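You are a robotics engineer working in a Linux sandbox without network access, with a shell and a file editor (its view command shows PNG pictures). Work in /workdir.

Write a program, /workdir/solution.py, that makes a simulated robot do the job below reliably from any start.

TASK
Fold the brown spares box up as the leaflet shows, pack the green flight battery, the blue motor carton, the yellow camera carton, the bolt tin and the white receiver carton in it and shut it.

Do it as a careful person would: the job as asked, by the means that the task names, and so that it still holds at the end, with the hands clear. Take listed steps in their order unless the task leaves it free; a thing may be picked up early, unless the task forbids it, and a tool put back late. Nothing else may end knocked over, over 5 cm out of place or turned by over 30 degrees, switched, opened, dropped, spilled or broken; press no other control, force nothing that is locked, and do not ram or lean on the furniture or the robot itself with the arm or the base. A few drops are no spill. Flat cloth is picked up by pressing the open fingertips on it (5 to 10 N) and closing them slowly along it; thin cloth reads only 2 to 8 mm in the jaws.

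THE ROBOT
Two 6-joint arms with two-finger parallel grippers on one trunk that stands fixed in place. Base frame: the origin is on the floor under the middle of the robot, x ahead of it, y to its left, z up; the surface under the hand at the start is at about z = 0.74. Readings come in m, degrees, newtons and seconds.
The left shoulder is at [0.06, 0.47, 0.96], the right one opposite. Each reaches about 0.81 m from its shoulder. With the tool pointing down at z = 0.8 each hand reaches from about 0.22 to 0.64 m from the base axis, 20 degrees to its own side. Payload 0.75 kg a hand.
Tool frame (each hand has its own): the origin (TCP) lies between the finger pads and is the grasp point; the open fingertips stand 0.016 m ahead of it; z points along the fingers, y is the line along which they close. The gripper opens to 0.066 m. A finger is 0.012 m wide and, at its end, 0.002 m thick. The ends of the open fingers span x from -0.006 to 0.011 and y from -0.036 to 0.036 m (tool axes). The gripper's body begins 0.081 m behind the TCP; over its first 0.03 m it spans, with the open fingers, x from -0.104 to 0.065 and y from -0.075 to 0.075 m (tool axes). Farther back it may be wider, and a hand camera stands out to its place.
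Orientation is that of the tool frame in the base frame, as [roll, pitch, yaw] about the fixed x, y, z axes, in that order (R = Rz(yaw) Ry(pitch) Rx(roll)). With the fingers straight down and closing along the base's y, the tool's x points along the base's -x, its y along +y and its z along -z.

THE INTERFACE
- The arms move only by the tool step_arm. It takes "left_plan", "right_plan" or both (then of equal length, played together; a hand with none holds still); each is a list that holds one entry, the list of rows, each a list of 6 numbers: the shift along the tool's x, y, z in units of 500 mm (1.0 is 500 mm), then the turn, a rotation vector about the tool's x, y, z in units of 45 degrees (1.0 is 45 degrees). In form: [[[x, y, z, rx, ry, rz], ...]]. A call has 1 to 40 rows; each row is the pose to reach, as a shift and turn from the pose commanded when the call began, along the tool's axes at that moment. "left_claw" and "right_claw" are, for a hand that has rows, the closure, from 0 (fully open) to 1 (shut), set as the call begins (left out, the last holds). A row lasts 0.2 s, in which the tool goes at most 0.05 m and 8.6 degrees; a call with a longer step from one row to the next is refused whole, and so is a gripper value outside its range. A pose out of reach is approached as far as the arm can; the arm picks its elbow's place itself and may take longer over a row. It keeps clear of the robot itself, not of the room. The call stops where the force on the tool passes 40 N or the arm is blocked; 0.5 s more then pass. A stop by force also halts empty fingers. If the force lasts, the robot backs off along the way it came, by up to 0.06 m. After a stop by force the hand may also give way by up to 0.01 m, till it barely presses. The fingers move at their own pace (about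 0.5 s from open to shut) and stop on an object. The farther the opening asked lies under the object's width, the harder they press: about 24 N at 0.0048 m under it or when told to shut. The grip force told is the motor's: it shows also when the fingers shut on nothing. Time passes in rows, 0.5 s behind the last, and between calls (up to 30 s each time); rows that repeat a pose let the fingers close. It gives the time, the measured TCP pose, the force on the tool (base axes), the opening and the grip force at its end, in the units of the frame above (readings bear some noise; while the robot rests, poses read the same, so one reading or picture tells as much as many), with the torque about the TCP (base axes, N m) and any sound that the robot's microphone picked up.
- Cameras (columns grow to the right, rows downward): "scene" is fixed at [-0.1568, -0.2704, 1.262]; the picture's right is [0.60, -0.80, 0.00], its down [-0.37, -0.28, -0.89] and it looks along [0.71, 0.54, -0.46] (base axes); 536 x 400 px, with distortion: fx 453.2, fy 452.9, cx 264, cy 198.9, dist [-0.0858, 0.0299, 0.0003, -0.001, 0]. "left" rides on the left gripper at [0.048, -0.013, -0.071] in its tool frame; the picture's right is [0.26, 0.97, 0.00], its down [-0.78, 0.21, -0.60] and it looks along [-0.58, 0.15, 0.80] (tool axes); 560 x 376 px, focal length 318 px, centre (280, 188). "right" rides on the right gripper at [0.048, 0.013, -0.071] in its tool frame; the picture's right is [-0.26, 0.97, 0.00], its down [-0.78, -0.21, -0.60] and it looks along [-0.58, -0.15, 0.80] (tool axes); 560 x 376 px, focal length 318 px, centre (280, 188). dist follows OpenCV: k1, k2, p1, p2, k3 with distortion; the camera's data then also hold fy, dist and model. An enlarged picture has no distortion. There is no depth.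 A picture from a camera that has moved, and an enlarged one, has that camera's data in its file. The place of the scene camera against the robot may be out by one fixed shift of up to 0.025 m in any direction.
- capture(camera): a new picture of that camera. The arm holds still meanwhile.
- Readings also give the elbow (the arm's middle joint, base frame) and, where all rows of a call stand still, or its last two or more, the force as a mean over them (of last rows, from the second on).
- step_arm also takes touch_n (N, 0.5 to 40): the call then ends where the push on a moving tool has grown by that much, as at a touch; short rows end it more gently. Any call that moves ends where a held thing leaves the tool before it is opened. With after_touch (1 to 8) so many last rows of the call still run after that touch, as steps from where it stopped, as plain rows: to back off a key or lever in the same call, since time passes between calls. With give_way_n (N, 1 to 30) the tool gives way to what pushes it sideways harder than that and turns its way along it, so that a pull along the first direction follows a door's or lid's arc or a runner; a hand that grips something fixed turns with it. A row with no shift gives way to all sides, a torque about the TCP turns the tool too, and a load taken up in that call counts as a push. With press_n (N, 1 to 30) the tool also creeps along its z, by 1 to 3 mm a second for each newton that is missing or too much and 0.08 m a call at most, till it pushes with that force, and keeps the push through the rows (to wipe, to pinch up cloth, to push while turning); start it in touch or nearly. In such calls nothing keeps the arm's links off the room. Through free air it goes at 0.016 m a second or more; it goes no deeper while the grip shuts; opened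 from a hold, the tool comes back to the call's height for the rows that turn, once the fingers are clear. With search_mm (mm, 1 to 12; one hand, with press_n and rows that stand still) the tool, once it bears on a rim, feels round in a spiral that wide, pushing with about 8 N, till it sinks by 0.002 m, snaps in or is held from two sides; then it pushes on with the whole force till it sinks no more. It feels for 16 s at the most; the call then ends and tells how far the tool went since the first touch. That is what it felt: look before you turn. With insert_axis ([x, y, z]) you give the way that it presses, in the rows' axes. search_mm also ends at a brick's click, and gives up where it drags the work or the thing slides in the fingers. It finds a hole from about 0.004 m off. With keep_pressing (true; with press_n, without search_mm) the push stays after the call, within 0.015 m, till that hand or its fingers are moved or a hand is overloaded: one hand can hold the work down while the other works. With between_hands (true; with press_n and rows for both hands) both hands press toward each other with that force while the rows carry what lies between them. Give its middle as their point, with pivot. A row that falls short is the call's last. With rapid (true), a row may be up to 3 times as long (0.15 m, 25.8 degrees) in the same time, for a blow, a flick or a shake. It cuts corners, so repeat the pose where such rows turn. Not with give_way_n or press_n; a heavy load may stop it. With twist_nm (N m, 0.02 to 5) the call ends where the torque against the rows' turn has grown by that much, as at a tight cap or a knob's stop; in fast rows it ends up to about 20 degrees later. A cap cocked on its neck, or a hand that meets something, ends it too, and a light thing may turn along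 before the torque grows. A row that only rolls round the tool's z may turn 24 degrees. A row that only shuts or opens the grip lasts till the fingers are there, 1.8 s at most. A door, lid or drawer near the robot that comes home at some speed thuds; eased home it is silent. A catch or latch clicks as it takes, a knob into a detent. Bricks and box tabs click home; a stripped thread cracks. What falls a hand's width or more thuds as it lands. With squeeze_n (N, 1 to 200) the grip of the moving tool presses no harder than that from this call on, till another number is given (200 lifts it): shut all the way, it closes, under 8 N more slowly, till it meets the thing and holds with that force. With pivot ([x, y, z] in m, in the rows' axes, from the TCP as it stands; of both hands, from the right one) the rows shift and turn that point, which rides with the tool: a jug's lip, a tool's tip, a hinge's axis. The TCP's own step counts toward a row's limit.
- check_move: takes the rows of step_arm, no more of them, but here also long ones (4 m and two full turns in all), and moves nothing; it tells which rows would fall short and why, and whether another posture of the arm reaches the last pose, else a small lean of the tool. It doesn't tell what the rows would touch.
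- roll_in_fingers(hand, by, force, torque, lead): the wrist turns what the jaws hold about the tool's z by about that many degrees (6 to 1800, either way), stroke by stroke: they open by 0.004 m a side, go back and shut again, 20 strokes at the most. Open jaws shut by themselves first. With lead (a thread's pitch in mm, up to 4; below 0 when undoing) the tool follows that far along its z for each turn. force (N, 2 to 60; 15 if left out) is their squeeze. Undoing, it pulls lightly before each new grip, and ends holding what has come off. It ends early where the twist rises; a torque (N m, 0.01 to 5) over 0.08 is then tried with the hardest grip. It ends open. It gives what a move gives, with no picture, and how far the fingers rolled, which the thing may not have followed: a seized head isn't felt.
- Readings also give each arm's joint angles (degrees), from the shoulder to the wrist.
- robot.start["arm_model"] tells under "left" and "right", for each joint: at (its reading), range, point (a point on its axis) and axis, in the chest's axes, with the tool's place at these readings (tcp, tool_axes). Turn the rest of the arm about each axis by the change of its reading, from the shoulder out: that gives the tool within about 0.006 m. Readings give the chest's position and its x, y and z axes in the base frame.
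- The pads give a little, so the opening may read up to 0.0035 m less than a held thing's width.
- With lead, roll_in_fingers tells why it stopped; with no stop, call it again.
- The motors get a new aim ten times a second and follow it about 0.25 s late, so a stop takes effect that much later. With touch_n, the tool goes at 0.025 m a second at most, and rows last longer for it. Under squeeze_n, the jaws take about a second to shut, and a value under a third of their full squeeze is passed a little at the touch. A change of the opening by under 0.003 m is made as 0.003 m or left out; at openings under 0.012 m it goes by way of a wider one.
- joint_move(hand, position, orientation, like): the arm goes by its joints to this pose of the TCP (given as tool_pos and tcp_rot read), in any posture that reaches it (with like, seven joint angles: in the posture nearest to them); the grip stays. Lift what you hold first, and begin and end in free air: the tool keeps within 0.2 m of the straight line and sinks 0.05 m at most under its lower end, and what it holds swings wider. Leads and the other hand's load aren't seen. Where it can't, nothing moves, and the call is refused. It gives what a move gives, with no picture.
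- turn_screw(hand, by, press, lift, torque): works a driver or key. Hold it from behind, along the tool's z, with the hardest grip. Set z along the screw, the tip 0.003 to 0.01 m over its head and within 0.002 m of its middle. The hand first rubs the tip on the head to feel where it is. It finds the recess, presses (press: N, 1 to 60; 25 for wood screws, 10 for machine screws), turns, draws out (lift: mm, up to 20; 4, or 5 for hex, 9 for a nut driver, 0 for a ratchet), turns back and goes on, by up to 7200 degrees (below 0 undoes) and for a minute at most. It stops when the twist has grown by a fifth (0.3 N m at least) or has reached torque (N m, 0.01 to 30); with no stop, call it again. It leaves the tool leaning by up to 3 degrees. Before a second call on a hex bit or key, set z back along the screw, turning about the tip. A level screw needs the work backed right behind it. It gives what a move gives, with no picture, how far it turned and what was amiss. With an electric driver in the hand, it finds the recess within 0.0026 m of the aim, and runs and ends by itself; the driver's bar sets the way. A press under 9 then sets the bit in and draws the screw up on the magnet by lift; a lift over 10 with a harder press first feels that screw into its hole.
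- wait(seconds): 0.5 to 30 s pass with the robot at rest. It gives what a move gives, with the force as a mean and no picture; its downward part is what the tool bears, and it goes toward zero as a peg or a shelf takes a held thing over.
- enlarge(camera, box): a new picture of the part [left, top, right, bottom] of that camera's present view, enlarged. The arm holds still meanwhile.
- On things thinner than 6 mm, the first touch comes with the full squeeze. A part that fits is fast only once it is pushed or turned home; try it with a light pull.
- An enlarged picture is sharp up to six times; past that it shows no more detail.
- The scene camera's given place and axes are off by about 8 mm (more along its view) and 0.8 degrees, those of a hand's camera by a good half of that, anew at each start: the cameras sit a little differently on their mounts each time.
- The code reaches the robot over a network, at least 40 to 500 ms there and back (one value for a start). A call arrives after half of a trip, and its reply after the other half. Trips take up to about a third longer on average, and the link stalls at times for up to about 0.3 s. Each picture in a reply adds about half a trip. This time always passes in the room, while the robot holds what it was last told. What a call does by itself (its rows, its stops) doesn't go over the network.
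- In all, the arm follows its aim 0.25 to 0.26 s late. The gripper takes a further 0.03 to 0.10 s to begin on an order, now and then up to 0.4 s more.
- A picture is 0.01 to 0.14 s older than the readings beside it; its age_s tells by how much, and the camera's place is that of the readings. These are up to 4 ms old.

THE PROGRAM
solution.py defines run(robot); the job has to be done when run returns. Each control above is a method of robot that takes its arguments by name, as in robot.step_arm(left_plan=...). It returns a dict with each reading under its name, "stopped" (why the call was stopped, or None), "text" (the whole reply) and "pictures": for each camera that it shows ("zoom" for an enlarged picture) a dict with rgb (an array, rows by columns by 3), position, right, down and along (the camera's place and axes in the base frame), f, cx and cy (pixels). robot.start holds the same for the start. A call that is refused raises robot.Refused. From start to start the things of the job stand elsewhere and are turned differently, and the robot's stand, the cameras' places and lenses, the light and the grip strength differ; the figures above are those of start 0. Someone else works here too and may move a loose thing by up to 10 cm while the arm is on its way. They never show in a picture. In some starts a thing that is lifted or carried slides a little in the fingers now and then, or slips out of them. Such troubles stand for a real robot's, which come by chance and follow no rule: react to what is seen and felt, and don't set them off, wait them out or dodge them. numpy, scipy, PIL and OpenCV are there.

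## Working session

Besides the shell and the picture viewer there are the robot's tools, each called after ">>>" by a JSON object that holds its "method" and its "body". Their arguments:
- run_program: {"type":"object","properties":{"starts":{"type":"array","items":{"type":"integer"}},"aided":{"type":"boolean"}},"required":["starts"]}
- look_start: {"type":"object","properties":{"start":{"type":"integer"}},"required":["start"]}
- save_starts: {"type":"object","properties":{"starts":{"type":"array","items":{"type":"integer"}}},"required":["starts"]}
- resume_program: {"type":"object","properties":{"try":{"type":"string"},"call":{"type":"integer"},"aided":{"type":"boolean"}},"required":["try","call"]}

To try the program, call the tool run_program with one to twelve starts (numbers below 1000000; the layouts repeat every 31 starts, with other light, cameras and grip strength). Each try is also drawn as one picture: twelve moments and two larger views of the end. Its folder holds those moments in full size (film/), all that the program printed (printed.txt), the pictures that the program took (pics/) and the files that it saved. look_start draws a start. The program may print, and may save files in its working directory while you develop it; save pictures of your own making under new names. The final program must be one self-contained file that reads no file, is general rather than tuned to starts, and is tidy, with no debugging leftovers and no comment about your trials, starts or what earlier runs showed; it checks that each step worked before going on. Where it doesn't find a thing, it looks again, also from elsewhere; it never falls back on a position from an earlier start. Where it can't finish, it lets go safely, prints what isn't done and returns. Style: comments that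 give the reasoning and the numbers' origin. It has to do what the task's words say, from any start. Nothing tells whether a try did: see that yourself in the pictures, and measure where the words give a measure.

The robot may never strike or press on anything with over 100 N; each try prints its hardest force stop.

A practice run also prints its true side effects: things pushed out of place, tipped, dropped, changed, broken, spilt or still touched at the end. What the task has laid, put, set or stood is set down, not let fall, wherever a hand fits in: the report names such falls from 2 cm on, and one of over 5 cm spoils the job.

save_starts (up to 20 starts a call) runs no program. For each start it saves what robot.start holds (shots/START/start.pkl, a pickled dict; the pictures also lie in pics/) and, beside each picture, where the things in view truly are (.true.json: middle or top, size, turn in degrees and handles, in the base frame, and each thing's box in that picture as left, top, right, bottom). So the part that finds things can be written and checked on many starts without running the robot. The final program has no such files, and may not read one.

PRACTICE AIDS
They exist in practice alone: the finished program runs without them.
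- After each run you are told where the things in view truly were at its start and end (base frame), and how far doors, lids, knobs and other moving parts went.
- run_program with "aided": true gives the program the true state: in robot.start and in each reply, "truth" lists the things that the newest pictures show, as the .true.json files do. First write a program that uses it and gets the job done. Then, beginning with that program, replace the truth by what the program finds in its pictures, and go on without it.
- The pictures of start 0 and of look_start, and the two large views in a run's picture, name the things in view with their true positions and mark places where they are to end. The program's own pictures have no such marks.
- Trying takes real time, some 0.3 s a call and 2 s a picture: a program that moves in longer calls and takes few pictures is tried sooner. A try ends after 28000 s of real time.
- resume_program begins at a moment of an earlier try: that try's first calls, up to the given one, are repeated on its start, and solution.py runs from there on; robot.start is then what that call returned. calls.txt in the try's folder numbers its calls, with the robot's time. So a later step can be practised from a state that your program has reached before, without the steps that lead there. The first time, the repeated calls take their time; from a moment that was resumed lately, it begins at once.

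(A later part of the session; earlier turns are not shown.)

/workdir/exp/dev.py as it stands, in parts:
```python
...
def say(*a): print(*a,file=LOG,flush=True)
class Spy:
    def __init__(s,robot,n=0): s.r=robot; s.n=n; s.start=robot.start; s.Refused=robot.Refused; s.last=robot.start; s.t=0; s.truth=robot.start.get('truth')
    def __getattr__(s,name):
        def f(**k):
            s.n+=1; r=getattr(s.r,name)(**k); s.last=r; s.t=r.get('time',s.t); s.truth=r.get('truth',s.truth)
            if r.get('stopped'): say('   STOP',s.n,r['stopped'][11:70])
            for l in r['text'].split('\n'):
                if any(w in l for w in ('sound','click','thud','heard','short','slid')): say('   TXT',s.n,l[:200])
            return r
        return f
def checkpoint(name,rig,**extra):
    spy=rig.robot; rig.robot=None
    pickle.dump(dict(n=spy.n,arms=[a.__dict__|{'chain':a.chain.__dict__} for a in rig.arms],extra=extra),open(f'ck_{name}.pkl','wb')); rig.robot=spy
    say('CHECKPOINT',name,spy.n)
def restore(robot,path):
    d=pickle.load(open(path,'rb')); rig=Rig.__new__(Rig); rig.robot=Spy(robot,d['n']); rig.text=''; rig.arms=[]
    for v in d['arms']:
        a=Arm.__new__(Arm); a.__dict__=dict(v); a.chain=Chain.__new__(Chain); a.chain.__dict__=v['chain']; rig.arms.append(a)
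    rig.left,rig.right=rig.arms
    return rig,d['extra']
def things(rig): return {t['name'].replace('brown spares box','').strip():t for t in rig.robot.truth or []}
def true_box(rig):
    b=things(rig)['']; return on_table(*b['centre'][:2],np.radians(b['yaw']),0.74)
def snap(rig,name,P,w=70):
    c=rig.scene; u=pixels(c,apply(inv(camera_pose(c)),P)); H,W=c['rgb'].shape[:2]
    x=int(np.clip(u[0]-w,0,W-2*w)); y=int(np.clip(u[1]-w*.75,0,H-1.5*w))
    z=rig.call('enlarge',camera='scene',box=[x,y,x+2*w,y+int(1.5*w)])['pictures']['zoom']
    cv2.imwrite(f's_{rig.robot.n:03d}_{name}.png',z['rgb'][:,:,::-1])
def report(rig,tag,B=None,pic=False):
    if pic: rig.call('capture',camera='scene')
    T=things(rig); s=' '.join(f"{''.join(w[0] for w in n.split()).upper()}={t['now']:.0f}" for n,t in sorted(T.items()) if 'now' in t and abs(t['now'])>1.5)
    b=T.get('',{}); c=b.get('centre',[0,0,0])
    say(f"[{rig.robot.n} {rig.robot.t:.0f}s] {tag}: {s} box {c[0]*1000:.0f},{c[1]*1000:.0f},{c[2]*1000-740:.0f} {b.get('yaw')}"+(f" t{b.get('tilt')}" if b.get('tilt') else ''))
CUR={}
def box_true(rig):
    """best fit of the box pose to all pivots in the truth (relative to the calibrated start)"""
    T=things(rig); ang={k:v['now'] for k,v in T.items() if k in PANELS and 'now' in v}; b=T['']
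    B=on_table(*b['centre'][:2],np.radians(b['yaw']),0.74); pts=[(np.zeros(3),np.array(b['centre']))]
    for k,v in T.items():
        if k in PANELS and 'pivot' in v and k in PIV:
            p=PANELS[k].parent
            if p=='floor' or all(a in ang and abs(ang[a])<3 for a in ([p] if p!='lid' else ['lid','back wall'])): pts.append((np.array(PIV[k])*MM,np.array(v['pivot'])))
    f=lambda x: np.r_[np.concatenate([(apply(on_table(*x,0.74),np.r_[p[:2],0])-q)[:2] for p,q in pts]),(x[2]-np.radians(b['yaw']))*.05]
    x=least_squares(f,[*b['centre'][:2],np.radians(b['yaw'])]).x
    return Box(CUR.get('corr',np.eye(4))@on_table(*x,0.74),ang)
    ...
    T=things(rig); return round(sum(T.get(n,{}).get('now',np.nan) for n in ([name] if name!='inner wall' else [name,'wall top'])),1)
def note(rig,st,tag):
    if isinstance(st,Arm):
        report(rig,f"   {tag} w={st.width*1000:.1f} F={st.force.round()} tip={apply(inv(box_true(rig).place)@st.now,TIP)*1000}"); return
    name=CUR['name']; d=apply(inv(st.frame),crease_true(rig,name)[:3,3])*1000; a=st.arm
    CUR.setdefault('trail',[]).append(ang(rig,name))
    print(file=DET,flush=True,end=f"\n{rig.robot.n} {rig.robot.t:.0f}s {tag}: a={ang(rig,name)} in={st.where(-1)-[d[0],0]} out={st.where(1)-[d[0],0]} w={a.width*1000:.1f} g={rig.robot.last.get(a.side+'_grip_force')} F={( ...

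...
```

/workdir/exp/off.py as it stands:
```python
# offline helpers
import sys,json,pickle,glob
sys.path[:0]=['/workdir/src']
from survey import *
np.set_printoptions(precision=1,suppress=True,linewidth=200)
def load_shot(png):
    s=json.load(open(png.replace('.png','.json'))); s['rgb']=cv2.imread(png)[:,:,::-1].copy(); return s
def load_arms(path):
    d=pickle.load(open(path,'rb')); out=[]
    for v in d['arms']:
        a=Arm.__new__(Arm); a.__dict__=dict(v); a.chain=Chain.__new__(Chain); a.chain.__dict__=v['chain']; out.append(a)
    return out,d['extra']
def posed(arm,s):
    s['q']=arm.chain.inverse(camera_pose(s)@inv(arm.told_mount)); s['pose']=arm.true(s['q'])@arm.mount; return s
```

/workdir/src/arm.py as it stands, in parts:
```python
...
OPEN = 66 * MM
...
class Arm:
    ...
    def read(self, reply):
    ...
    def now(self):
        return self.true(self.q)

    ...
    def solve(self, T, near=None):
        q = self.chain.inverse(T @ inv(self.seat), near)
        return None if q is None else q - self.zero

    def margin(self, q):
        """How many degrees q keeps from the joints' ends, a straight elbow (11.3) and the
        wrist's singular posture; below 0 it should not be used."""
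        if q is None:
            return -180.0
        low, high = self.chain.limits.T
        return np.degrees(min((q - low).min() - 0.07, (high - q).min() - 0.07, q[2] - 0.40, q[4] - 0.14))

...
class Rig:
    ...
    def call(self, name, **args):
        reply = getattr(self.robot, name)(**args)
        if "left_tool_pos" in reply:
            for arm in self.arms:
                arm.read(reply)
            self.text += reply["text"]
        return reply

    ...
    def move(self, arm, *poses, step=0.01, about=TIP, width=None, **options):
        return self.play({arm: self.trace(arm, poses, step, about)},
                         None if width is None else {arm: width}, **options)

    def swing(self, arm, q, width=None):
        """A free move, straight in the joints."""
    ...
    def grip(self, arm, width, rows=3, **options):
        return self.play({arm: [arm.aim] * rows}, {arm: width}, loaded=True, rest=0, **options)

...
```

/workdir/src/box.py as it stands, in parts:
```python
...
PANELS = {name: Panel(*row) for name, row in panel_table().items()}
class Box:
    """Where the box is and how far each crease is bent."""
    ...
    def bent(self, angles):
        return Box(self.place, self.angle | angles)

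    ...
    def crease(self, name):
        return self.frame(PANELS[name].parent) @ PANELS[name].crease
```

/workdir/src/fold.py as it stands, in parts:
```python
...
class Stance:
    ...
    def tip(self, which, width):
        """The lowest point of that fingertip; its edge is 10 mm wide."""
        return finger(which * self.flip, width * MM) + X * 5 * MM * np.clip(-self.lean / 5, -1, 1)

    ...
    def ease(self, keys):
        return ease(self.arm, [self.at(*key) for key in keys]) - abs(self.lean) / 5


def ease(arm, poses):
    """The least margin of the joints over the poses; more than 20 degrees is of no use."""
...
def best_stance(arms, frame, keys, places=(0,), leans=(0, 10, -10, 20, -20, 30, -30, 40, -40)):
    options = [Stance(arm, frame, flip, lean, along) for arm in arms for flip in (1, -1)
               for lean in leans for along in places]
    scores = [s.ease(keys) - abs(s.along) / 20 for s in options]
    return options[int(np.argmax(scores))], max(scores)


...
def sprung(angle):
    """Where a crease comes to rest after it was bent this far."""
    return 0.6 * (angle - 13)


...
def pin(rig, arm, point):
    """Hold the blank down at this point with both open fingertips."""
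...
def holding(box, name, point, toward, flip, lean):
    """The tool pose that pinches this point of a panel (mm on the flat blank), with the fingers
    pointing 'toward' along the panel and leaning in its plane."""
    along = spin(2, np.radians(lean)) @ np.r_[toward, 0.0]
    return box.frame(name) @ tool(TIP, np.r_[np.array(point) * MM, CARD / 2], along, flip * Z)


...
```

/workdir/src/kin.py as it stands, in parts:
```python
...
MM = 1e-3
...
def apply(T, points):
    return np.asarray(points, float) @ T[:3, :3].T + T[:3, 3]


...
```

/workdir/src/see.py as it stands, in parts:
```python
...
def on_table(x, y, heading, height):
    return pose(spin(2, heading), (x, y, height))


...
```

>>> {"method": "resume_program", "body": {"try": "040_start6", "call": 139, "aided": true}}

```text
start 6: the program ran to its end; ended at 330 s after 45 calls; force stops 0; side effects: none; picture: runs/041_start6/film.png
truly, at the start (base frame, m): brown spares box middle [0.454, 0.377, 0.741], turned 167.0 degrees; green flight battery middle [0.484, -0.095, 0.76], turned -89.0 degrees; brown spares box inside top [0.454, 0.375, 0.743], turned 167.0 degrees; blue motor carton middle [0.354, -0.08, 0.759], turned -88.0 degrees; yellow camera carton middle [0.419, -0.132, 0.759], turned -97.0 degrees; bolt tin middle [0.544, -0.144, 0.756], turned -92.0 degrees; white receiver carton middle [0.59, -0.081, 0.756], turned -98.0 degrees; picking board middle [0.469, -0.107, 0.743], turned -92.0 degrees; brown spares box back wall middle [0.428, 0.263, 0.741], turned to -0.0 degrees (shut 90.0, open 0.0); video goggles middle [0.414, -0.29, 0.766], turned -90.0 degrees; brown spares box lid flap middle [0.378, 0.049, 0.741], turned to 0.0 degrees (shut 90.0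, open 0.0); brown spares box lid middle [0.402, 0.154, 0.741], turned to 0.0 degrees (shut 90.0, open 0.0); brown spares box right back ear middle [0.309, 0.291, 0.741], turned to 0.0 degrees (shut 90.0, open 0.0); brown spares box left back ear middle [0.547, 0.236, 0.741], turned to 0.0 degrees (shut 90.0, open 0.0); brown spares box right lid wing middle [0.293, 0.176, 0.741], turned to 0.0 degrees (shut 90.0, open 0.0); brown spares box left lid wing middle [0.511, 0.125, 0.741], turned to 0.0 degrees (shut 90.0, open 0.0)
truly, at the end (base frame, m): brown spares box middle [0.471, 0.345, 0.742], turned 174.0 degrees; green flight battery middle [0.484, -0.095, 0.76], turned -89.0 degrees; brown spares box inside top [0.471, 0.344, 0.743], turned 174.0 degrees; blue motor carton middle [0.354, -0.08, 0.759], turned -88.0 degrees; yellow camera carton middle [0.419, -0.132, 0.759], turned -97.0 degrees; bolt tin middle [0.544, -0.144, 0.756], turned -92.0 degrees; white receiver carton middle [0.59, -0.081, 0.756], turned -98.0 degrees; brown spares box right front ear middle [0.405, 0.445, 0.775], turned to 81.5 degrees (shut 90.0, open 0.0); brown spares box inner wall middle [0.487, 0.5, 0.766], turned to 71.9 degrees (shut 90.0, open 0.0); brown spares box left front ear middle [0.557, 0.432, 0.774], turned to 77.8 degrees (shut 90.0, open 0.0); brown spares box right side middle [0.368, 0.356, 0.766], turned to 72.4 degrees (shut 90.0, open 0.0); brown spares box front wall middle [0.483, 0.462, 0.741], turned to 0.0 degrees (shut 90.0, open 0.0); purple antenna middle [0.539, -0.32, 0.773], turned -90.0 degrees; brown spares box wall top middle [0.486, 0.491, 0.742], turned to 3.3 degrees (shut 90.0, open 0.0); brown spares box left side middle [0.575, 0.335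, 0.766], turned to 73.7 degrees (shut 90.0, open 0.0); black tray middle [0.439, -0.518, 0.757], turned -90.0 degrees
truly, parts that move: brown spares box back wall turns from 90 (shut) to 0 (open) degrees: -0 at the start, -0.3 to 0.9 on the way, -0 at the end; brown spares box lid flap turns from 90 (shut) to 0 (open) degrees: 0 at the start, 0 to 0 on the way, 0 at the end; brown spares box lid turns from 90 (shut) to 0 (open) degrees: 0 at the start, 0 to 0 on the way, 0 at the end; brown spares box right back ear turns from 90 (shut) to 0 (open) degrees: 0 at the start, -0.4 to 0 on the way, -0.4 at the end; brown spares box left back ear turns from 90 (shut) to 0 (open) degrees: 0 at the start, -1.1 to 0 on the way, -1.1 at the end; brown spares box right lid wing turns from 90 (shut) to 0 (open) degrees: 0 at the start, 0 to 0.1 on the way, 0.1 at the end; brown spares box left lid wing turns from 90 (shut) to 0 (open) degrees: 0 at the start, 0 to 0 on the way, 0 at the end; brown spares box right side turns from 90 (shut) to 0 (open) degrees: 72.4 at the start, 72.4 to 83.8 on the way, 72.4 at the end
```

```bash
cd /workdir && W=230 ./l 1 700; cat runs/041*/detail.txt
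```

```text
runs/041_start6
== inner wall 1 0 20
[157 292s] inner wall [0.8, 1.2, 5.7, 26.5, 49.0, 14.2, 14.0, 14.0]: IW=12 LFE=78 LS=74 RFE=82 RS=72 WT=2 box 471,347,2 174.0
[167 305s] inner wall [14.0, 14.2, 41.7, 69.4, 71.8, 35.9, 35.9]: IW=32 LFE=78 LS=74 RFE=82 RS=72 WT=3 box 471,346,2 174.0
[181 324s] inner wall [35.8, 39.9, 67.9, 96.6, 112.8, 130.3, 146.8, 144.0, 103.9, 75.2, 75.2]: IW=72 LFE=78 LS=74 RFE=82 RS=72 WT=3 box 471,345,2 174.0
CHECKPOINT i 183

149 280s down -2.7: a=0.8 in=[-4.7 -1.5] out=[60.7 -4.3] w=65.5 g=0.0 F=[ 2. 27.] mv=0
150 281s -3/60: a=1.2 in=[-4.3 -1.3] out=[52.2 -4.1] w=56.6 g=10.5 F=[ 8. 23.] mv=0
151 282s 1/57: a=5.7 in=[-4.8 -1. ] out=[51.8  0.2] w=56.6 g=10.3 F=[ 8. 18.] mv=0
152 285s 20/56: a=26.5 in=[-5.2 -0.3] out=[46.8 18.7] w=55.4 g=9.9 F=[ 5. 24.] mv=-0
153 287s 42/52: a=49.0 in=[-1.7  0.8] out=[35.5 34.6] w=50.3 g=5.4 F=[ 7. 24.] mv=-1
154 289s 38/50: a=14.2 in=[-2.   0.7] out=[37.7 32.3] w=50.7 g=0.0 F=[-1.  6.] mv=-1
155 290s 8/65: a=14.0 in=[-0.9 -0.9] out=[63.1  8.7] w=64.7 g=0.1 F=[-0. 18.] mv=-1
156 292s left: a=14.0 in=[-3.8 13.4] out=[61.7 13.6] w=65.5 g=0.1 F=[-1. -7.] mv=-1
160 296s down 0.0: a=14.0 in=[-9.5 -1.2] out=[56.  -1.4] w=65.5 g=0.1 F=[ 2. 26.] mv=0
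161 297s 0/62: a=14.2 in=[-9.7 -1.4] out=[51.1 -1.6] w=60.8 g=6.2 F=[ 7. 29.] mv=0
162 299s 22/61: a=41.7 in=[-10.5  -0.4] out=[43.7 21.4] w=58.5 g=0.6 F=[ 4. 25.] mv=-0
163 301s 44/58: a=69.4 in=[-11.3   0.5] out=[27.5 37.9] w=53.8 g=0.0 F=[ 4. 26.] mv=-0
164 303s 40/54: a=71.8 in=[-11.1   1.1] out=[28.7 35. ] w=52.3 g=19.2 F=[-5.  9.] mv=0
165 304s 8/66: a=35.9 in=[-9.3 -0.6] out=[55.5  9. ] w=65.5 g=0.1 F=[-2. 18.] mv=-1
166 305s left: a=35.9 in=[-9.  13.7] out=[56.9 14.1] w=65.9 g=0.1 F=[-1. -6.] mv=-0
170 310s down 0.0: a=35.8 in=[-18.   -1.2] out=[47.9 -1.3] w=65.9 g=0.0 F=[ 1. 26.] mv=-0
171 311s 0/62: a=39.9 in=[-17.8  -1.5] out=[39.5 -1.7] w=57.3 g=1.4 F=[ 6. 30.] mv=-0
172 313s 22/58: a=67.9 in=[-18.5  -0. ] out=[30.4 19.6] w=52.6 g=0.1 F=[ 3. 25.] mv=-0
173 316s 44/49: a=96.6 in=[-19.5   0.8] out=[12.4 31.2] w=44.1 g=0.0 F=[ 4. 26.] mv=-0
174 317s 44/32: a=112.8 in=[-18.9   0.2] out=[ 3.5 22. ] w=31.2 g=0.0 F=[ 1. 26.] mv=0
175 319s 44/19: a=130.3 in=[-19.1   0.1] out=[-6.3 12.6] w=17.9 g=0.1 F=[ 0. 25.] mv=1
176 320s 44/13: a=146.8 in=[-18.9   0.2] out=[-10.    8.9] w=12.5 g=0.3 F=[ 1. 25.] mv=1
177 321s 40/12: a=144.0 in=[-18.7   1.2] out=[-9.2  9.4] w=12.5 g=0.9 F=[-4. 10.] mv=1
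178 322s 24/27: a=103.9 in=[-17.9   0.5] out=[ 5.5 11.3] w=25.7 g=0.0 F=[-1.  9.] mv=1
179 323s 8/46: a=75.2 in=[-17.9  -0.3] out=[27.2  6.4] w=45.6 g=0.0 F=[-3.  9.] mv=-1
180 324s left: a=75.2 in=[-5.8 13. ] out=[39.8 13.3] w=45.6 g=0.2 F=[-0. -7.] mv=-1
```

```bash
cd /workdir && python3 - <<'E'
s=open('src/fold.py').read()
j=s.index('def note')
s=s[:j]+'''def raise_front(rig, arm, box):
    """Take the standing inner wall and carry the front wall up by it."""
    top, inner = box.angle["wall top"], box.angle["inner wall"]

    def poses(flip, lean, most):
        def at(front, reach=184):
            angles = {"front wall": front, "inner wall": inner - front / 6}
            return holding(box.bent(angles), "inner wall", (0, -reach), (0, 1), flip, lean)
        start = box.angle["front wall"]
        return ([at(start, 235), at(start)], [at(a) for a in np.linspace(start, most, 8)],
                [at(a) for a in np.linspace(most, sprung(most), 4)], [at(sprung(most), 225)])

    score, *way = max((ease(arm, sum(poses(f, a, m), [])) - abs(a) / 5 + m / 2, f, a, m)
                      for f in (1, -1) for a in (0, 10, -10, 20, -20, 30, -30) for m in (60, 70, 80))
    down, up, back, away = poses(*way)
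    rig.swing(arm, arm.solve(down[0]), width=30 * MM)
    rig.move(arm, down[1], step=0.015, rest=0)
    rig.grip(arm, 0, squeeze_n=5)
    note(rig, arm, f"held {score:.0f} {way}")
    rig.move(arm, *up, step=0.012)
    note(rig, arm, "most")
    rig.move(arm, *back, step=0.015)
    note(rig, arm, "back")
    rig.grip(arm, 24 * MM, rows=1, squeeze_n=200)
    rig.move(arm, *away, step=0.02, rest=0)


def roll_over(rig, arm, box):
    st, _ = best_stance([arm], box.crease("front wall"), [(1, 80, 46, -30, 36), (1, 2, 46, -30, 36), (1, 2, 22, 0, 10)], leans=(0, 10, -10))
    rig.swing(arm, arm.solve(st.at(st.OUTER, 80, 90, -30, 36)), width=36 * MM)
    rig.move(arm, st.at(st.OUTER, 80, 46, -30, 36), step=0.015, rest=0)
    for x in (40, 15, 2):
        rig.move(arm, st.at(st.OUTER, x, 46, -30, 36), step=0.008, rest=0)
        note(rig, arm, f"x {x}")
    rig.move(arm, st.at(st.OUTER, 2, 42, 0, 36), step=0.008, about=st.tip(1, 36), rest=0)
    note(rig, arm, "level")
    snap(rig, 'level', box.place[:3, 3] + [0, .09, .03], 45)
    for z, w in ((30, 28), (22, 16), (20, 5)):
        rig.move(arm, st.at(st.OUTER, 2, z, 0, max(w, 9)), step=0.003, about=st.tip(1, w), width=w * MM, squeeze_n=7)
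        note(rig, arm, f"z {z}")
    rig.grip(arm, 0, squeeze_n=24)
    note(rig, arm, "squeezed")
    snap(rig, 'sq', box.place[:3, 3] + [0, .09, .03], 45)
    rig.grip(arm, 24 * MM, rows=2, squeeze_n=200)
    note(rig, arm, "open")
    rig.move(arm, st.at(st.MIDDLE, -3, 90, 0, 24), step=0.015)


'''+s[j:]
open('src/fold.py','w').write(s)
E
cat > exp/e24.py <<'E'
from dev import *
def run(robot):
    rig,x=restore(robot,'/workdir/runs/041_start6/ck_i.pkl'); CUR['corr']=x['corr']; rig.scene=x['scene']; L,R=rig.arms
    rig.call('capture',camera='scene')
    pin(rig,R,apply(box_true(rig).place,[0,.335,.002])); say('pin',R.force,R.now[:3,2]); rig.call('capture',camera='scene')
    raise_front(rig,L,box_true(rig)); snap(rig,'up',box_true(rig).place[:3,3]+[0,.09,.03],45); report(rig,'raised',pic=True); checkpoint('u',rig,**x)
    roll_over(rig,L,box_true(rig)); report(rig,'rolled',pic=True); checkpoint('f',rig,**x); snap(rig,'end',box_true(rig).place[:3,3]+[0,.09,.03],45)
E
./b exp/e24.py
```

```text
(no output)
```

>>> {"method": "resume_program", "body": {"try": "041_start6", "call": 183, "aided": true}}

```text
start 6: the program crashed; ended at 347 s after 7 calls; force stops 1, the hardest at 40 N; side effects: spares box flap is still touched; club pile is still touched; picture: runs/042_start6/film.png
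truly, at the start (base frame, m): brown spares box middle [0.454, 0.377, 0.741], turned 167.0 degrees; green flight battery middle [0.484, -0.095, 0.76], turned -89.0 degrees; brown spares box inside top [0.454, 0.375, 0.743], turned 167.0 degrees; blue motor carton middle [0.354, -0.08, 0.759], turned -88.0 degrees; yellow camera carton middle [0.419, -0.132, 0.759], turned -97.0 degrees; bolt tin middle [0.544, -0.144, 0.756], turned -92.0 degrees; white receiver carton middle [0.59, -0.081, 0.756], turned -98.0 degrees; picking board middle [0.469, -0.107, 0.743], turned -92.0 degrees; brown spares box back wall middle [0.428, 0.263, 0.741], turned to -0.0 degrees (shut 90.0, open 0.0); video goggles middle [0.414, -0.29, 0.766], turned -90.0 degrees; brown spares box lid flap middle [0.378, 0.049, 0.741], turned to 0.0 degrees (shut 90.0, open 0.0); brown spares box lid middle [0.402, 0.154, 0.741], turned to 0.0 degrees (shut 90.0, open 0.0); brown spares box right back ear middle [0.309, 0.291, 0.741], turned to 0.0 degrees (shut 90.0, open 0.0); brown spares box left back ear middle [0.547, 0.236, 0.741], turned to 0.0 degrees (shut 90.0, open 0.0); brown spares box right lid wing middle [0.293, 0.176, 0.741], turned to 0.0 degrees (shut 90.0, open 0.0); brown spares box left lid wing middle [0.511, 0.125, 0.741], turned to 0.0 degrees (shut 90.0, open 0.0)
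truly, at the end (base frame, m): brown spares box middle [0.472, 0.348, 0.742], turned 174.0 degrees; green flight battery middle [0.484, -0.095, 0.76], turned -89.0 degrees; brown spares box inside top [0.472, 0.346, 0.743], turned 174.0 degrees; blue motor carton middle [0.354, -0.08, 0.759], turned -88.0 degrees; yellow camera carton middle [0.419, -0.132, 0.759], turned -97.0 degrees; bolt tin middle [0.544, -0.144, 0.756], turned -92.0 degrees; white receiver carton middle [0.59, -0.081, 0.756], turned -98.0 degrees; brown spares box lid flap middle [0.439, 0.012, 0.741], turned to -0.0 degrees (shut 90.0, open 0.0); brown spares box inner wall middle [0.487, 0.503, 0.766], turned to 71.8 degrees (shut 90.0, open 0.0); brown spares box lid middle [0.45, 0.119, 0.742], turned to 0.0 degrees (shut 90.0, open 0.0); brown spares box wall top middle [0.486, 0.493, 0.742], turned to 3.3 degrees (shut 90.0, open 0.0); picking board middle [0.469, -0.107, 0.743], turned -92.0 degrees; brown spares box front wall middle [0.483, 0.464, 0.742], turned to 0.0 degrees (shut 90.0, open 0.0); brown spares box left front ear middle [0.557, 0.434, 0.774], turned to 77.7 degrees (shut 90.0, open 0.0); brown spares box right lid wing middle [0.338, 0.127, 0.742], turned to 0.3 degrees (shut 90.0, open 0.0); brown spares box left lid wing middle [0.561, 0.105, 0.742], turned to 0.1 degrees (shut 90.0, open 0.0)
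truly, parts that move: brown spares box back wall turns from 90 (shut) to 0 (open) degrees: -0 at the start, -0 to 0.1 on the way, -0 at the end; brown spares box lid flap turns from 90 (shut) to 0 (open) degrees: 0 at the start, -0.1 to 0 on the way, -0 at the end; brown spares box lid turns from 90 (shut) to 0 (open) degrees: 0 at the start, 0 to 0 on the way, 0 at the end; brown spares box right back ear turns from 90 (shut) to 0 (open) degrees: 0 at the start, -0.4 to 0 on the way, -0.4 at the end; brown spares box left back ear turns from 90 (shut) to 0 (open) degrees: 0 at the start, -1.1 to 0 on the way, -1.1 at the end; brown spares box right lid wing turns from 90 (shut) to 0 (open) degrees: 0 at the start, 0 to 0.3 on the way, 0.3 at the end; brown spares box left lid wing turns from 90 (shut) to 0 (open) degrees: 0 at the start, 0 to 0.1 on the way, 0.1 at the end; brown spares box right front ear turns from 90 (shut) to 0 (open) degrees: 81.7 at the start, 81.5 to 81.7 on the way, 81.5 at the end
Traceback (most recent call last):
  File "solution.py", line 1046, in run
    raise_front(rig,L,box_true(rig)); snap(rig,'up',box_true(rig).place[:3,3]+[0,.09,.03],45); report(rig,'raised',pic=True); checkpoint('u',rig,**x)
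    ~~~~~~~~~~~^^^^^^^^^^^^^^^^^^^^^
  File "solution.py", line 923, in raise_front
    rig.swing(arm, arm.solve(down[0]), width=30 * MM)
    ~~~~~~~~~^^^^^^^^^^^^^^^^^^^^^^^^^^^^^^^^^^^^^^^^
  File "solution.py", line 339, in swing
    return self.play({arm: path[1:]}, None if width is None else {arm: width})
           ~~~~~~~~~^^^^^^^^^^^^^^^^^^^^^^^^^^^^^^^^^^^^^^^^^^^^^^^^^^^^^^^^^^
  File "solution.py", line 307, in play
    raise (Slipped if "left the tool" in stopped else Stopped)(stopped)
<run_path>.Stopped: stopped in row 37 (left hand): the force on the tool passed its limit at 40 N (the readings are from after the stop); the commanded pose is now the measured one
```

```bash
cd /workdir && W=230 ./l 2 600
```

```text
runs/042_start6
pin [ 1.2 0.2 19.3] [ 0.3 0.4 -0.9]
 STOP 190 row 37 (left hand): the force on the tool passed its limit 
 TXT 190 left hand out of reach, approached as far as the arm can: row 37 (row 37: joint 2 at its end (1 is at the shoulder); short by 0.012 m and 5.0 degrees)
```

View /workdir/m0.png

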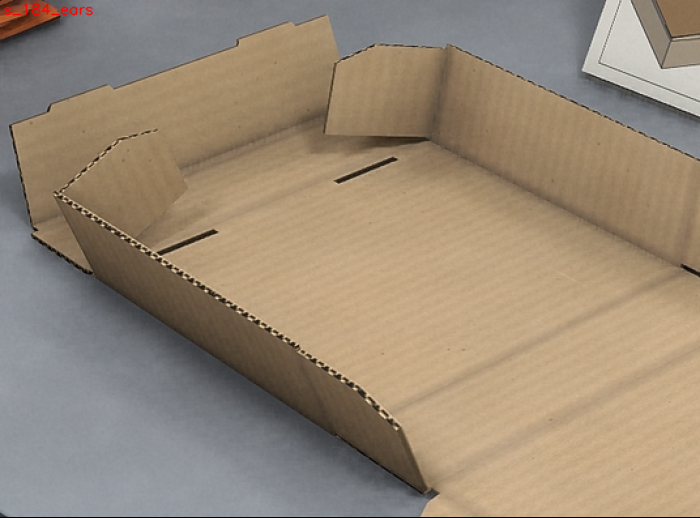

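```bash
cd /workdir/exp && sed -i 's/^from survey import \*/from survey import *\nfrom fold import */' off.py && cat > t1.py <<'E'
from off import *
(L,R),x=load_arms('/workdir/runs/041_start6/ck_i.pkl')
box=Box(x['corr']@on_table(.471,.345,np.radians(174),.74),{'wall top':3.3,'inner wall':71.9})
for flip in (1,-1):
  for lean in (0,20,-20,40,-40):
    out=[]
    for f in (0,30,50,60,70,80):
        T=holding(box.bent({'front wall':f,'inner wall':72-f/6}),'inner wall',(0,-184),(0,1),flip,lean); q=L.solve(T); out.append(round(L.margin(q)))
    print(flip,lean,out,np.degrees(q) if q is not None else None,T[:3,3]*1000,T[:3,2]*100)
E
python3 t1.py; tail -3 ../runs/042_start6/calls.txt | cut -c1-300
```

```text
1 0 [19, -2, 19, 27, 33, 29] [  27.5   37.4   96.   -44.    76.7 -131.9] [471.7 414.3 829.7] [  7.9  78.4 -61.6]
1 20 [22, 6, 26, 35, 41, 36] [  30.2   29.9  114.5  -63.3   60.6 -114.8] [466.7 416.5 828.4] [ 41.4  70.2 -57.9]
1 -20 [11, -5, 11, 18, 22, 18] [  23.4   48.4   75.1  -32.8   96.8 -141.6] [477.3 413.5 829.9] [-26.6  77.1 -57.9]
1 40 [19, 5, 19, 29, 38, 39] [ 30.1  27.1 130.3 -94.5  54.5 -87.3] [462.8 420.  826. ] [ 70.   53.6 -47.2]
1 -40 [5, -7, 7, 10, 7, 2] [  18.6   62.6   50.6  -26.5  119.7 -147.5] [482.9 414.3 828.9] [-57.9  66.5 -47.2]
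-1 0 [33, 40, 38, 36, 32, 27] [ 27.2  38.6  93.9 -44.   77.1  47.2] [478.9 413.6 829.7] [  7.9  78.4 -61.6]
-1 20 [22, 13, 27, 35, 40, 35] [ 30.1  30.7 112.7 -62.8  61.   64.1] [473.2 413.9 829.9] [ 41.4  70.2 -57.9]
-1 -20 [21, 27, 26, 24, 20, 16] [ 23.1  49.9  72.7 -33.1  97.4  37.6] [484.3 414.7 828.4] [-26.6  77.1 -57.9]
-1 40 [18, 3, 19, 28, 38, 39] [ 30.4  27.4 128.8 -93.3  54.5  91.2] [467.9 415.8 828.9] [ 70.   53.6 -47.2]
-1 -40 [4, 10, 10, 8, 5, 1] [ 18.2  64.6  47.4 -27.2 120.5  31.4] [488.7 417.4 826. ] [-57.9  66.5 -47.2]
188 338.7 s step_arm
189 338.9 s capture
190 347.0 s step_arm
```

View /workdir/runs/042_start6/film/11_347s.png

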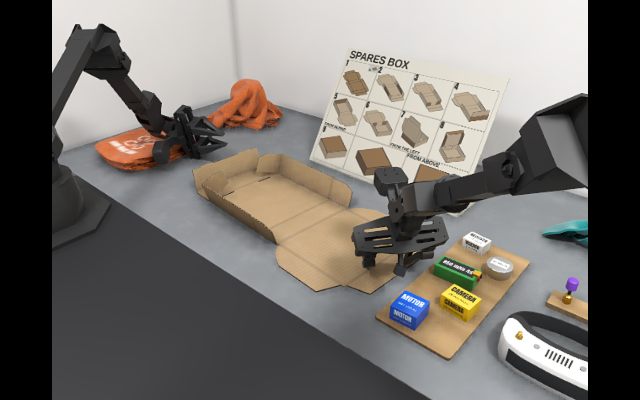

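```bash
cd /workdir && python3 - <<'E'
s=open('exp/dev.py').read()
s=s.replace("s.truth=r.get('truth',s.truth)\n","s.truth=r.get('truth',s.truth); s.fresh={t['name'] for t in s.truth or []}; KNOWN.update({t['name'].replace('brown spares box','').strip():t for t in s.truth or []})\n")
s=s.replace("class Spy:","KNOWN={}\nclass Spy:")
s=s.replace("def things(rig): return {t['name'].replace('brown spares box','').strip():t for t in rig.robot.truth or []}","def things(rig): return {t['name'].replace('brown spares box','').strip():t for t in rig.robot.truth or []}\ndef known(**k):\n    for n,v in k.items(): KNOWN.setdefault(n.replace('_',' '),{'now':v})")
s=s.replace("T=things(rig); ang={k:v['now'] for k,v in T.items() if k in PANELS and 'now' in v}; b=T['']","T=things(rig); ang={k:v['now'] for k,v in KNOWN.items() if k in PANELS and 'now' in v}; b=KNOWN['']")
s=s.replace("extra=extra),open","extra=extra,known=KNOWN),open").replace("rig.text=''; rig.arms=[]","rig.text=''; rig.arms=[]; KNOWN.update(d.get('known',{}))")
open('exp/dev.py','w').write(s)
s=open('exp/e24.py').read()
s=s.replace("    rig.call('capture',camera='scene')\n    pin","    rig.call('capture',camera='scene'); known(inner_wall=72,wall_top=3.3,left_side=74,right_side=72,left_front_ear=78,right_front_ear=82)\n    pin")
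open('exp/e24.py','w').write(s)
E
./b exp/e24.py; sed -i 's/^cd \/workdir; d=/cd \/workdir; rm -f m0.png; d=/' l
```

```text
(no output)
```

>>> {"method": "resume_program", "body": {"try": "041_start6", "call": 183, "aided": true}}

```text
start 6: the program ran to its end; ended at 377 s after 31 calls; force stops 0; side effects: spares box lid is still touched; spares box flap is still touched; picture: runs/043_start6/film.png
truly, at the start (base frame, m): brown spares box middle [0.454, 0.377, 0.741], turned 167.0 degrees; green flight battery middle [0.484, -0.095, 0.76], turned -89.0 degrees; brown spares box inside top [0.454, 0.375, 0.743], turned 167.0 degrees; blue motor carton middle [0.354, -0.08, 0.759], turned -88.0 degrees; yellow camera carton middle [0.419, -0.132, 0.759], turned -97.0 degrees; bolt tin middle [0.544, -0.144, 0.756], turned -92.0 degrees; white receiver carton middle [0.59, -0.081, 0.756], turned -98.0 degrees; picking board middle [0.469, -0.107, 0.743], turned -92.0 degrees; brown spares box back wall middle [0.428, 0.263, 0.741], turned to -0.0 degrees (shut 90.0, open 0.0); video goggles middle [0.414, -0.29, 0.766], turned -90.0 degrees; brown spares box lid flap middle [0.378, 0.049, 0.741], turned to 0.0 degrees (shut 90.0, open 0.0); brown spares box lid middle [0.402, 0.154, 0.741], turned to 0.0 degrees (shut 90.0, open 0.0); brown spares box right back ear middle [0.309, 0.291, 0.741], turned to 0.0 degrees (shut 90.0, open 0.0); brown spares box left back ear middle [0.547, 0.236, 0.741], turned to 0.0 degrees (shut 90.0, open 0.0); brown spares box right lid wing middle [0.293, 0.176, 0.741], turned to 0.0 degrees (shut 90.0, open 0.0); brown spares box left lid wing middle [0.511, 0.125, 0.741], turned to 0.0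 degrees (shut 90.0, open 0.0)
truly, at the end (base frame, m): brown spares box middle [0.471, 0.343, 0.759], turned 174.0 degrees; green flight battery middle [0.484, -0.095, 0.76], turned -89.0 degrees; brown spares box inside top [0.471, 0.341, 0.761], turned 174.0 degrees; blue motor carton middle [0.354, -0.08, 0.759], turned -88.0 degrees; yellow camera carton middle [0.419, -0.132, 0.759], turned -97.0 degrees; bolt tin middle [0.544, -0.144, 0.756], turned -92.0 degrees; white receiver carton middle [0.59, -0.081, 0.756], turned -98.0 degrees; brown spares box lid flap middle [0.439, 0.012, 0.741], turned to 9.0 degrees (shut 90.0, open 0.0); brown spares box inner wall middle [0.485, 0.483, 0.787], turned to 72.2 degrees (shut 90.0, open 0.0); brown spares box wall top middle [0.485, 0.483, 0.761], turned to 3.3 degrees (shut 90.0, open 0.0); brown spares box front wall middle [0.482, 0.456, 0.751], turned to 31.9 degrees (shut 90.0, open 0.0); brown spares box left front ear middle [0.556, 0.434, 0.773], turned to 77.1 degrees (shut 90.0, open 0.0); brown spares box lid middle [0.449, 0.118, 0.755], turned to -0.0 degrees (shut 90.0, open 0.0); brown spares box right front ear middle [0.404, 0.448, 0.773], turned to 79.9 degrees (shut 90.0, open 0.0); picking board middle [0.469, -0.107, 0.743], turned -92.0 degrees; brown spares box left side middle [0.575, 0.337, 0.783], turned to 73.7 degrees (shut 90.0, open 0.0)
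truly, parts that move: brown spares box back wall turns from 90 (shut) to 0 (open) degrees: -0 at the start, -0 to -0 on the way, 0 at the end; brown spares box lid flap turns from 90 (shut) to 0 (open) degrees: 0 at the start, -0.1 to 28.3 on the way, 9 at the end; brown spares box lid turns from 90 (shut) to 0 (open) degrees: 0 at the start, -13.7 to 1 on the way, -0 at the end; brown spares box right back ear turns from 90 (shut) to 0 (open) degrees: 0 at the start, -0.4 to 0 on the way, -0.4 at the end; brown spares box left back ear turns from 90 (shut) to 0 (open) degrees: 0 at the start, -1.1 to 0 on the way, -1.1 at the end; brown spares box right lid wing turns from 90 (shut) to 0 (open) degrees: 0 at the start, 0 to 0.3 on the way, 0.3 at the end; brown spares box left lid wing turns from 90 (shut) to 0 (open) degrees: 0 at the start, 0 to 0.1 on the way, 0.1 at the end; brown spares box right front ear turns from 90 (shut) to 0 (open) degrees: 81.5 at the start, 65.9 to 103 on the way, 79.9 at the end
```

```bash
cd /workdir && W=230 ./l 2 600
```

```text
runs/043_start6
pin [-2.2 -4.8 19.5] [ 0.3 0.4 -0.9]
[192 347s] held 60 [-1, 0, 80] w=2.3 F=[3. 2. 5.] tip=[ 0.3 -157.1 32. ]: IW=73 LFE=78 RFE=82 WT=3 box 472,347,2 174.0
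[193 351s] most w=6.2 F=[-6. 5. 4.] tip=[ -1.3 -77.4 79. ]: FW=61 IW=90 LFE=81 LS=72 RFE=84 WT=7 box 472,347,10 174.0 t5
[194 353s] back w=2.7 F=[12. -1. -3.] tip=[ -1.1 -124.8 72.1]: FW=35 IW=71 LFE=78 RFE=82 WT=4 box 472,347,3 174.0 t1
[198 356s] raised: FW=28 IW=71 LFE=78 RFE=82 WT=3 box 472,347,2 174.0
CHECKPOINT u 198
[201 361s] x 40 w=35.5 F=[12. 5. -4.] tip=[ -0.3 -118.9 57.5]: FW=43 IW=93 LFE=78 RFE=82 WT=5 box 472,347,1 174.0
[202 363s] x 15 w=36.3 F=[ 9. 10. 1.] tip=[ -1.2 -98.9 61.3]: FW=52 IW=98 LFE=85 RFE=87 WT=6 box 472,347,1 174.0
[203 364s] x 2 w=35.9 F=[ 6. 10. 6.] tip=[ -1.6 -88. 65. ]: FW=63 IW=97 LFE=101 LS=72 RFE=103 WT=6 box 472,347,1 174.0
[204 366s] level w=37.1 F=[-1. 6. 16.] tip=[ -2.9 -84.6 56. ]: FW=62 IW=97 LFE=100 LS=72 RFE=102 WT=7 box 473,347,1 174.0
[206 368s] z 30 w=35.9 F=[-12. 15. 30.] tip=[ -2.9 -100.1 48.6]: FW=46 IW=99 LFE=78 LS=74 RFE=79 WT=7 box 473,347,1 174.0
[207 370s] z 22 w=42.5 F=[-0. 17. 19.] tip=[ -2.9 -112.1 32.7]: FW=25 IW=107 LFE=70 LS=77 L=-2 LF=2 RFE=66 WT=9 box 473,346,5 174.0 t2
[208 372s] z 20 w=33.5 F=[4. 5. 7.] tip=[ -1.8 -117.6 21.5]: FW=29 IW=109 LFE=79 LS=75 L=-14 LF=20 RFE=75 WT=8 box 470,330,34 174.0 t21
[209 374s] squeezed w=2.0 F=[6. 4. 8.] tip=[ -1.9 -133.9 20.6]: FW=32 IW=90 LFE=77 L=-11 LF=28 RFE=80 box 468,311,50 174.0 t32
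[211 375s] open w=24.6 F=[-3. 2. 3.] tip=[ -1.9 -124.2 19.6]: FW=29 IW=92 LFE=77 L=-7 LF=25 RFE=80 WT=4 box 468,317,46 174.0 t29
[213 377s] rolled: FW=32 IW=72 LFE=77 LS=74 LF=9 RFE=80 WT=3 box 471,343,19 174.0 t11
CHECKPOINT f 213
```

View /workdir/m0.png

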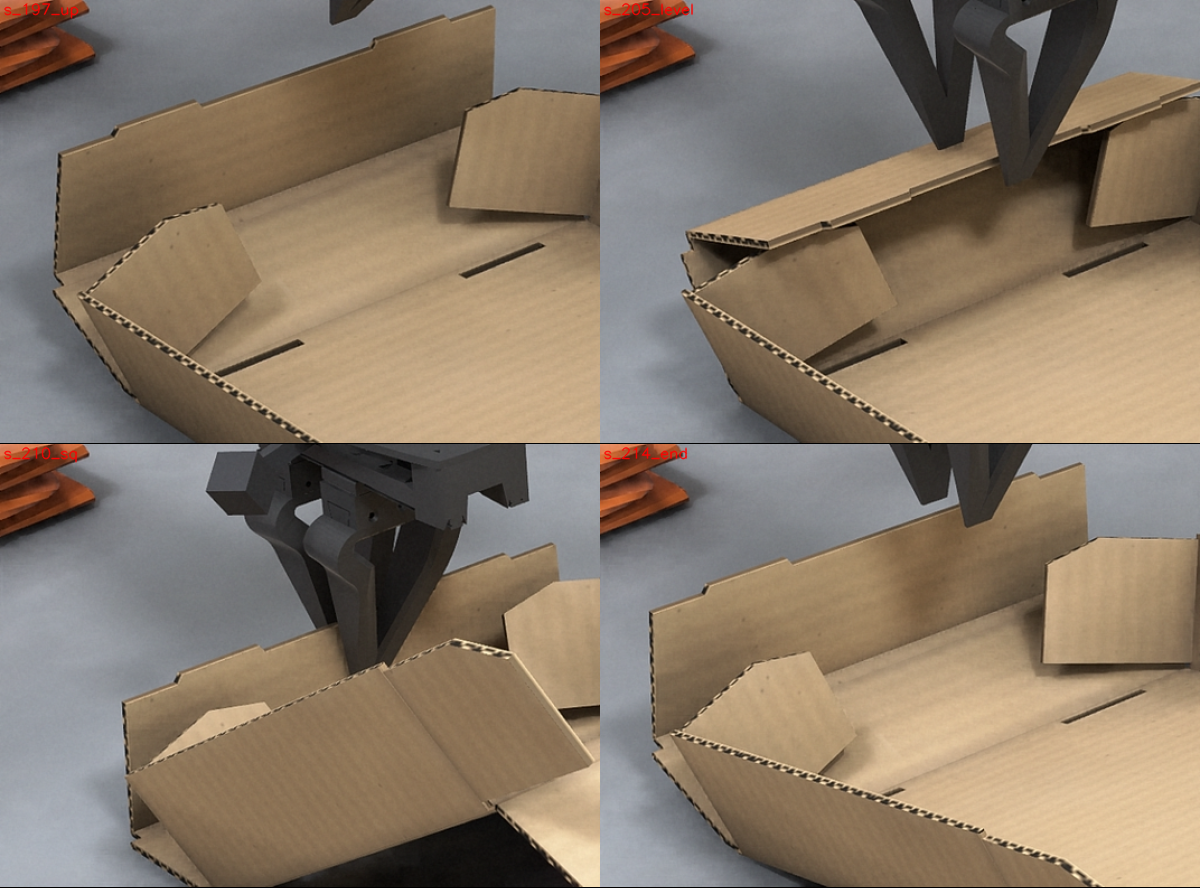

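```bash
cd /workdir && python3 - <<'E'
s=open('src/fold.py').read()
i=s.index('def roll_over'); j=s.index('def note')
s=s[:i]+'''def roll_over(rig, arm, box):
    st, _ = best_stance([arm], box.crease("front wall"), [(1, 60, 15, -30, 66), (1, 2, 46, -38, 66), (1, 2, 22, 0, 10)], leans=(0, 10, -10))
    rig.swing(arm, arm.solve(st.at(st.OUTER, 95, 78, -30, 66)), width=OPEN)
    rig.move(arm, st.at(st.OUTER, 60, 15, -30, 66), step=0.015, rest=0)
    for x, z, roll in ((46, 17, -30), (33, 26, -30), (22, 35, -30), (12, 42, -32), (1, 46, -38)):
        rig.move(arm, st.at(st.OUTER, x, z, roll, 66), step=0.008, about=st.tip(1, 66))
        note(rig, arm, f"x {x}")
    snap(rig, 'up', box.place[:3, 3] + [0, .09, .03], 45)
    for z, roll, w, step in ((46, -38, 42, .002), (42, 0, 38, .008), (30, 0, 30, .003), (22, 0, 18, .003), (20, 0, 5, .003)):
        rig.move(arm, st.at(st.OUTER, 1, z, roll, max(w, 9)), step=step, about=st.tip(1, w), width=w * MM, squeeze_n=7)
        note(rig, arm, f"z {z}")
        if z in (42, 22):
            snap(rig, 'z', box.place[:3, 3] + [0, .09, .03], 45)
    rig.grip(arm, 0, squeeze_n=24)
    note(rig, arm, "squeezed")
    snap(rig, 'sq', box.place[:3, 3] + [0, .09, .03], 45)
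    rig.grip(arm, 24 * MM, rows=2, squeeze_n=200)
    note(rig, arm, "open")
    rig.move(arm, st.at(st.MIDDLE, -3, 90, 0, 24), step=0.015)


'''+s[j:]
open('src/fold.py','w').write(s)
E
cat > exp/e25.py <<'E'
from dev import *
def run(robot):
    rig,x=restore(robot,'/workdir/runs/043_start6/ck_u.pkl'); CUR['corr']=x['corr']; rig.scene=x['scene']; L,R=rig.arms
    rig.call('capture',camera='scene')
    roll_over(rig,L,box_true(rig)); report(rig,'rolled',pic=True); checkpoint('f',rig,**x); snap(rig,'end',box_true(rig).place[:3,3]+[0,.09,.03],45)
E
./b exp/e25.py
```

```text
(no output)
```

>>> {"method": "resume_program", "body": {"try": "043_start6", "call": 198, "aided": true}}

```text
start 6: the program ran to its end; ended at 383 s after 22 calls; force stops 0; side effects: spares box is still touched; spares box roll is still touched; spares box inner is still touched; spares box lid is still touched; spares box flap is still touched; picture: runs/044_start6/film.png
truly, at the start (base frame, m): brown spares box middle [0.454, 0.377, 0.741], turned 167.0 degrees; green flight battery middle [0.484, -0.095, 0.76], turned -89.0 degrees; brown spares box inside top [0.454, 0.375, 0.743], turned 167.0 degrees; blue motor carton middle [0.354, -0.08, 0.759], turned -88.0 degrees; yellow camera carton middle [0.419, -0.132, 0.759], turned -97.0 degrees; bolt tin middle [0.544, -0.144, 0.756], turned -92.0 degrees; white receiver carton middle [0.59, -0.081, 0.756], turned -98.0 degrees; picking board middle [0.469, -0.107, 0.743], turned -92.0 degrees; brown spares box back wall middle [0.428, 0.263, 0.741], turned to -0.0 degrees (shut 90.0, open 0.0); video goggles middle [0.414, -0.29, 0.766], turned -90.0 degrees; brown spares box lid flap middle [0.378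, 0.049, 0.741], turned to 0.0 degrees (shut 90.0, open 0.0); brown spares box lid middle [0.402, 0.154, 0.741], turned to 0.0 degrees (shut 90.0, open 0.0); brown spares box right back ear middle [0.309, 0.291, 0.741], turned to 0.0 degrees (shut 90.0, open 0.0); brown spares box left back ear middle [0.547, 0.236, 0.741], turned to 0.0 degrees (shut 90.0, open 0.0); brown spares box right lid wing middle [0.293, 0.176, 0.741], turned to 0.0 degrees (shut 90.0, open 0.0); brown spares box left lid wing middle [0.511, 0.125, 0.741], turned to 0.0 degrees (shut 90.0, open 0.0)
truly, at the end (base frame, m): brown spares box middle [0.47, 0.34, 0.803], turned 174.0 degrees; green flight battery middle [0.484, -0.095, 0.76], turned -89.0 degrees; brown spares box inside top [0.47, 0.338, 0.804], turned 174.0 degrees; blue motor carton middle [0.354, -0.08, 0.759], turned -88.0 degrees; yellow camera carton middle [0.419, -0.132, 0.759], turned -97.0 degrees; bolt tin middle [0.544, -0.144, 0.756], turned -92.0 degrees; white receiver carton middle [0.59, -0.081, 0.756], turned -98.0 degrees; brown spares box front wall middle [0.48, 0.437, 0.855], turned to 47.6 degrees (shut 90.0, open 0.0); brown spares box lid flap middle [0.439, 0.012, 0.741], turned to 6.9 degrees (shut 90.0, open 0.0); brown spares box wall top middle [0.481, 0.449, 0.881], turned to 3.0 degrees (shut 90.0, open 0.0); brown spares box inner wall middle [0.479, 0.431, 0.901], turned to 69.4 degrees (shut 90.0, open 0.0); brown spares box left front ear middle [0.556, 0.411, 0.864], turned to 78.2 degrees (shut 90.0, open 0.0); brown spares box right front ear middle [0.4, 0.424, 0.864], turned to 81.9 degrees (shut 90.0, open 0.0); brown spares box lid middle [0.449, 0.118, 0.752], turned to 7.4 degrees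 (shut 90.0, open 0.0); picking board middle [0.469, -0.107, 0.743], turned -92.0 degrees; brown spares box left side middle [0.574, 0.322, 0.826], turned to 70.6 degrees (shut 90.0, open 0.0)
truly, parts that move: brown spares box back wall turns from 90 (shut) to 0 (open) degrees: -0 at the start, -0 to -0 on the way, 0 at the end; brown spares box lid flap turns from 90 (shut) to 0 (open) degrees: 0 at the start, -0.1 to 6.9 on the way, 6.9 at the end; brown spares box lid turns from 90 (shut) to 0 (open) degrees: 0 at the start, 0 to 8.6 on the way, 7.4 at the end; brown spares box right back ear turns from 90 (shut) to 0 (open) degrees: 0 at the start, -0.4 to 0 on the way, -0.4 at the end; brown spares box left back ear turns from 90 (shut) to 0 (open) degrees: 0 at the start, -1.1 to 0 on the way, -1.1 at the end; brown spares box right lid wing turns from 90 (shut) to 0 (open) degrees: 0 at the start, 0 to 0.3 on the way, 0.3 at the end; brown spares box left lid wing turns from 90 (shut) to 0 (open) degrees: 0 at the start, 0 to 0.1 on the way, 0.1 at the end; brown spares box right front ear turns from 90 (shut) to 0 (open) degrees: 81.5 at the start, 81.5 to 83.7 on the way, 81.9 at the end
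```

```bash
cd /workdir && W=230 ./l 3 450
```

```text
runs/044_start6
[202 362s] x 46 w=65.9 F=[12. 5. -5.] tip=[ 0. -110.6 35.4]: FW=29 IW=71 LFE=78 RFE=82 WT=3 box 472,347,2 174.0
[203 363s] x 33 w=65.9 F=[12. 5. -5.] tip=[ -0.6 -97.5 44.4]: FW=39 IW=71 LFE=78 LS=72 RFE=82 WT=3 box 472,347,5 174.0 t2
[204 364s] x 22 w=65.9 F=[12. 2. -6.] tip=[ -0.8 -87.6 53. ]: FW=42 IW=71 LFE=78 LS=72 L=2 RFE=82 WT=3 box 472,347,12 174.0 t5
[205 365s] x 12 w=65.9 F=[ 8. 3. -6.] tip=[ -0.7 -79.2 60.6]: FW=40 IW=71 LFE=78 LS=72 L=5 RFE=82 WT=3 box 471,346,20 174.0 t9
[206 367s] x 1 w=65.9 F=[-12. -0. 2.] tip=[ -1.5 -72.4 66.1]: FW=35 IW=71 LFE=78 LS=72 L=6 RFE=82 WT=3 box 471,345,27 174.0 t11
[208 369s] z 46 w=43.7 F=[-10. -3. 2.] tip=[ -0.6 -78.7 58.8]: FW=34 IW=71 LFE=78 LS=72 L=6 RFE=82 WT=3 box 471,345,30 174.0 t11
[209 372s] z 42 w=38.2 F=[4. 4. 2.] tip=[ -1.2 -80.4 44.4]: FW=63 IW=71 LFE=79 LS=71 L=9 RFE=82 WT=3 box 471,344,29 174.0 t12
[211 374s] z 30 w=32.0 F=[3. 2. 5.] tip=[ -0.6 -81.3 30. ]: FW=70 IW=73 LFE=82 LS=71 L=5 RFE=82 WT=3 box 471,346,20 174.0 t9
[212 376s] z 22 w=32.0 F=[-1. -1. 5.] tip=[ -0.1 -81.8 21. ]: FW=72 IW=72 LFE=82 LS=71 L=3 RFE=82 WT=3 box 471,347,14 174.0 t6
[214 378s] z 20 w=26.9 F=[-7. 1. 1.] tip=[ -0.9 -89.8 20.8]: FW=67 IW=66 LFE=80 LS=71 L=2 RFE=82 WT=3 box 471,347,13 174.0 t6
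[215 379s] squeezed w=26.1 F=[-6. 2. 2.] tip=[ -1.2 -90.6 20.7]: FW=67 IW=66 LFE=80 LS=71 L=2 RFE=82 WT=3 box 471,347,13 174.0 t6
[217 381s] open w=26.1 F=[-6. 1. 3.] tip=[ -1.3 -90.8 20.8]: FW=67 IW=66 LFE=80 LS=71 L=2 RFE=82 WT=3 box 471,347,13 174.0 t6
[219 382s] rolled: FW=48 IW=69 LFE=78 LS=71 L=7 LF=7 RFE=82 WT=3 box 470,340,63 174.0 t18
CHECKPOINT f 219
```

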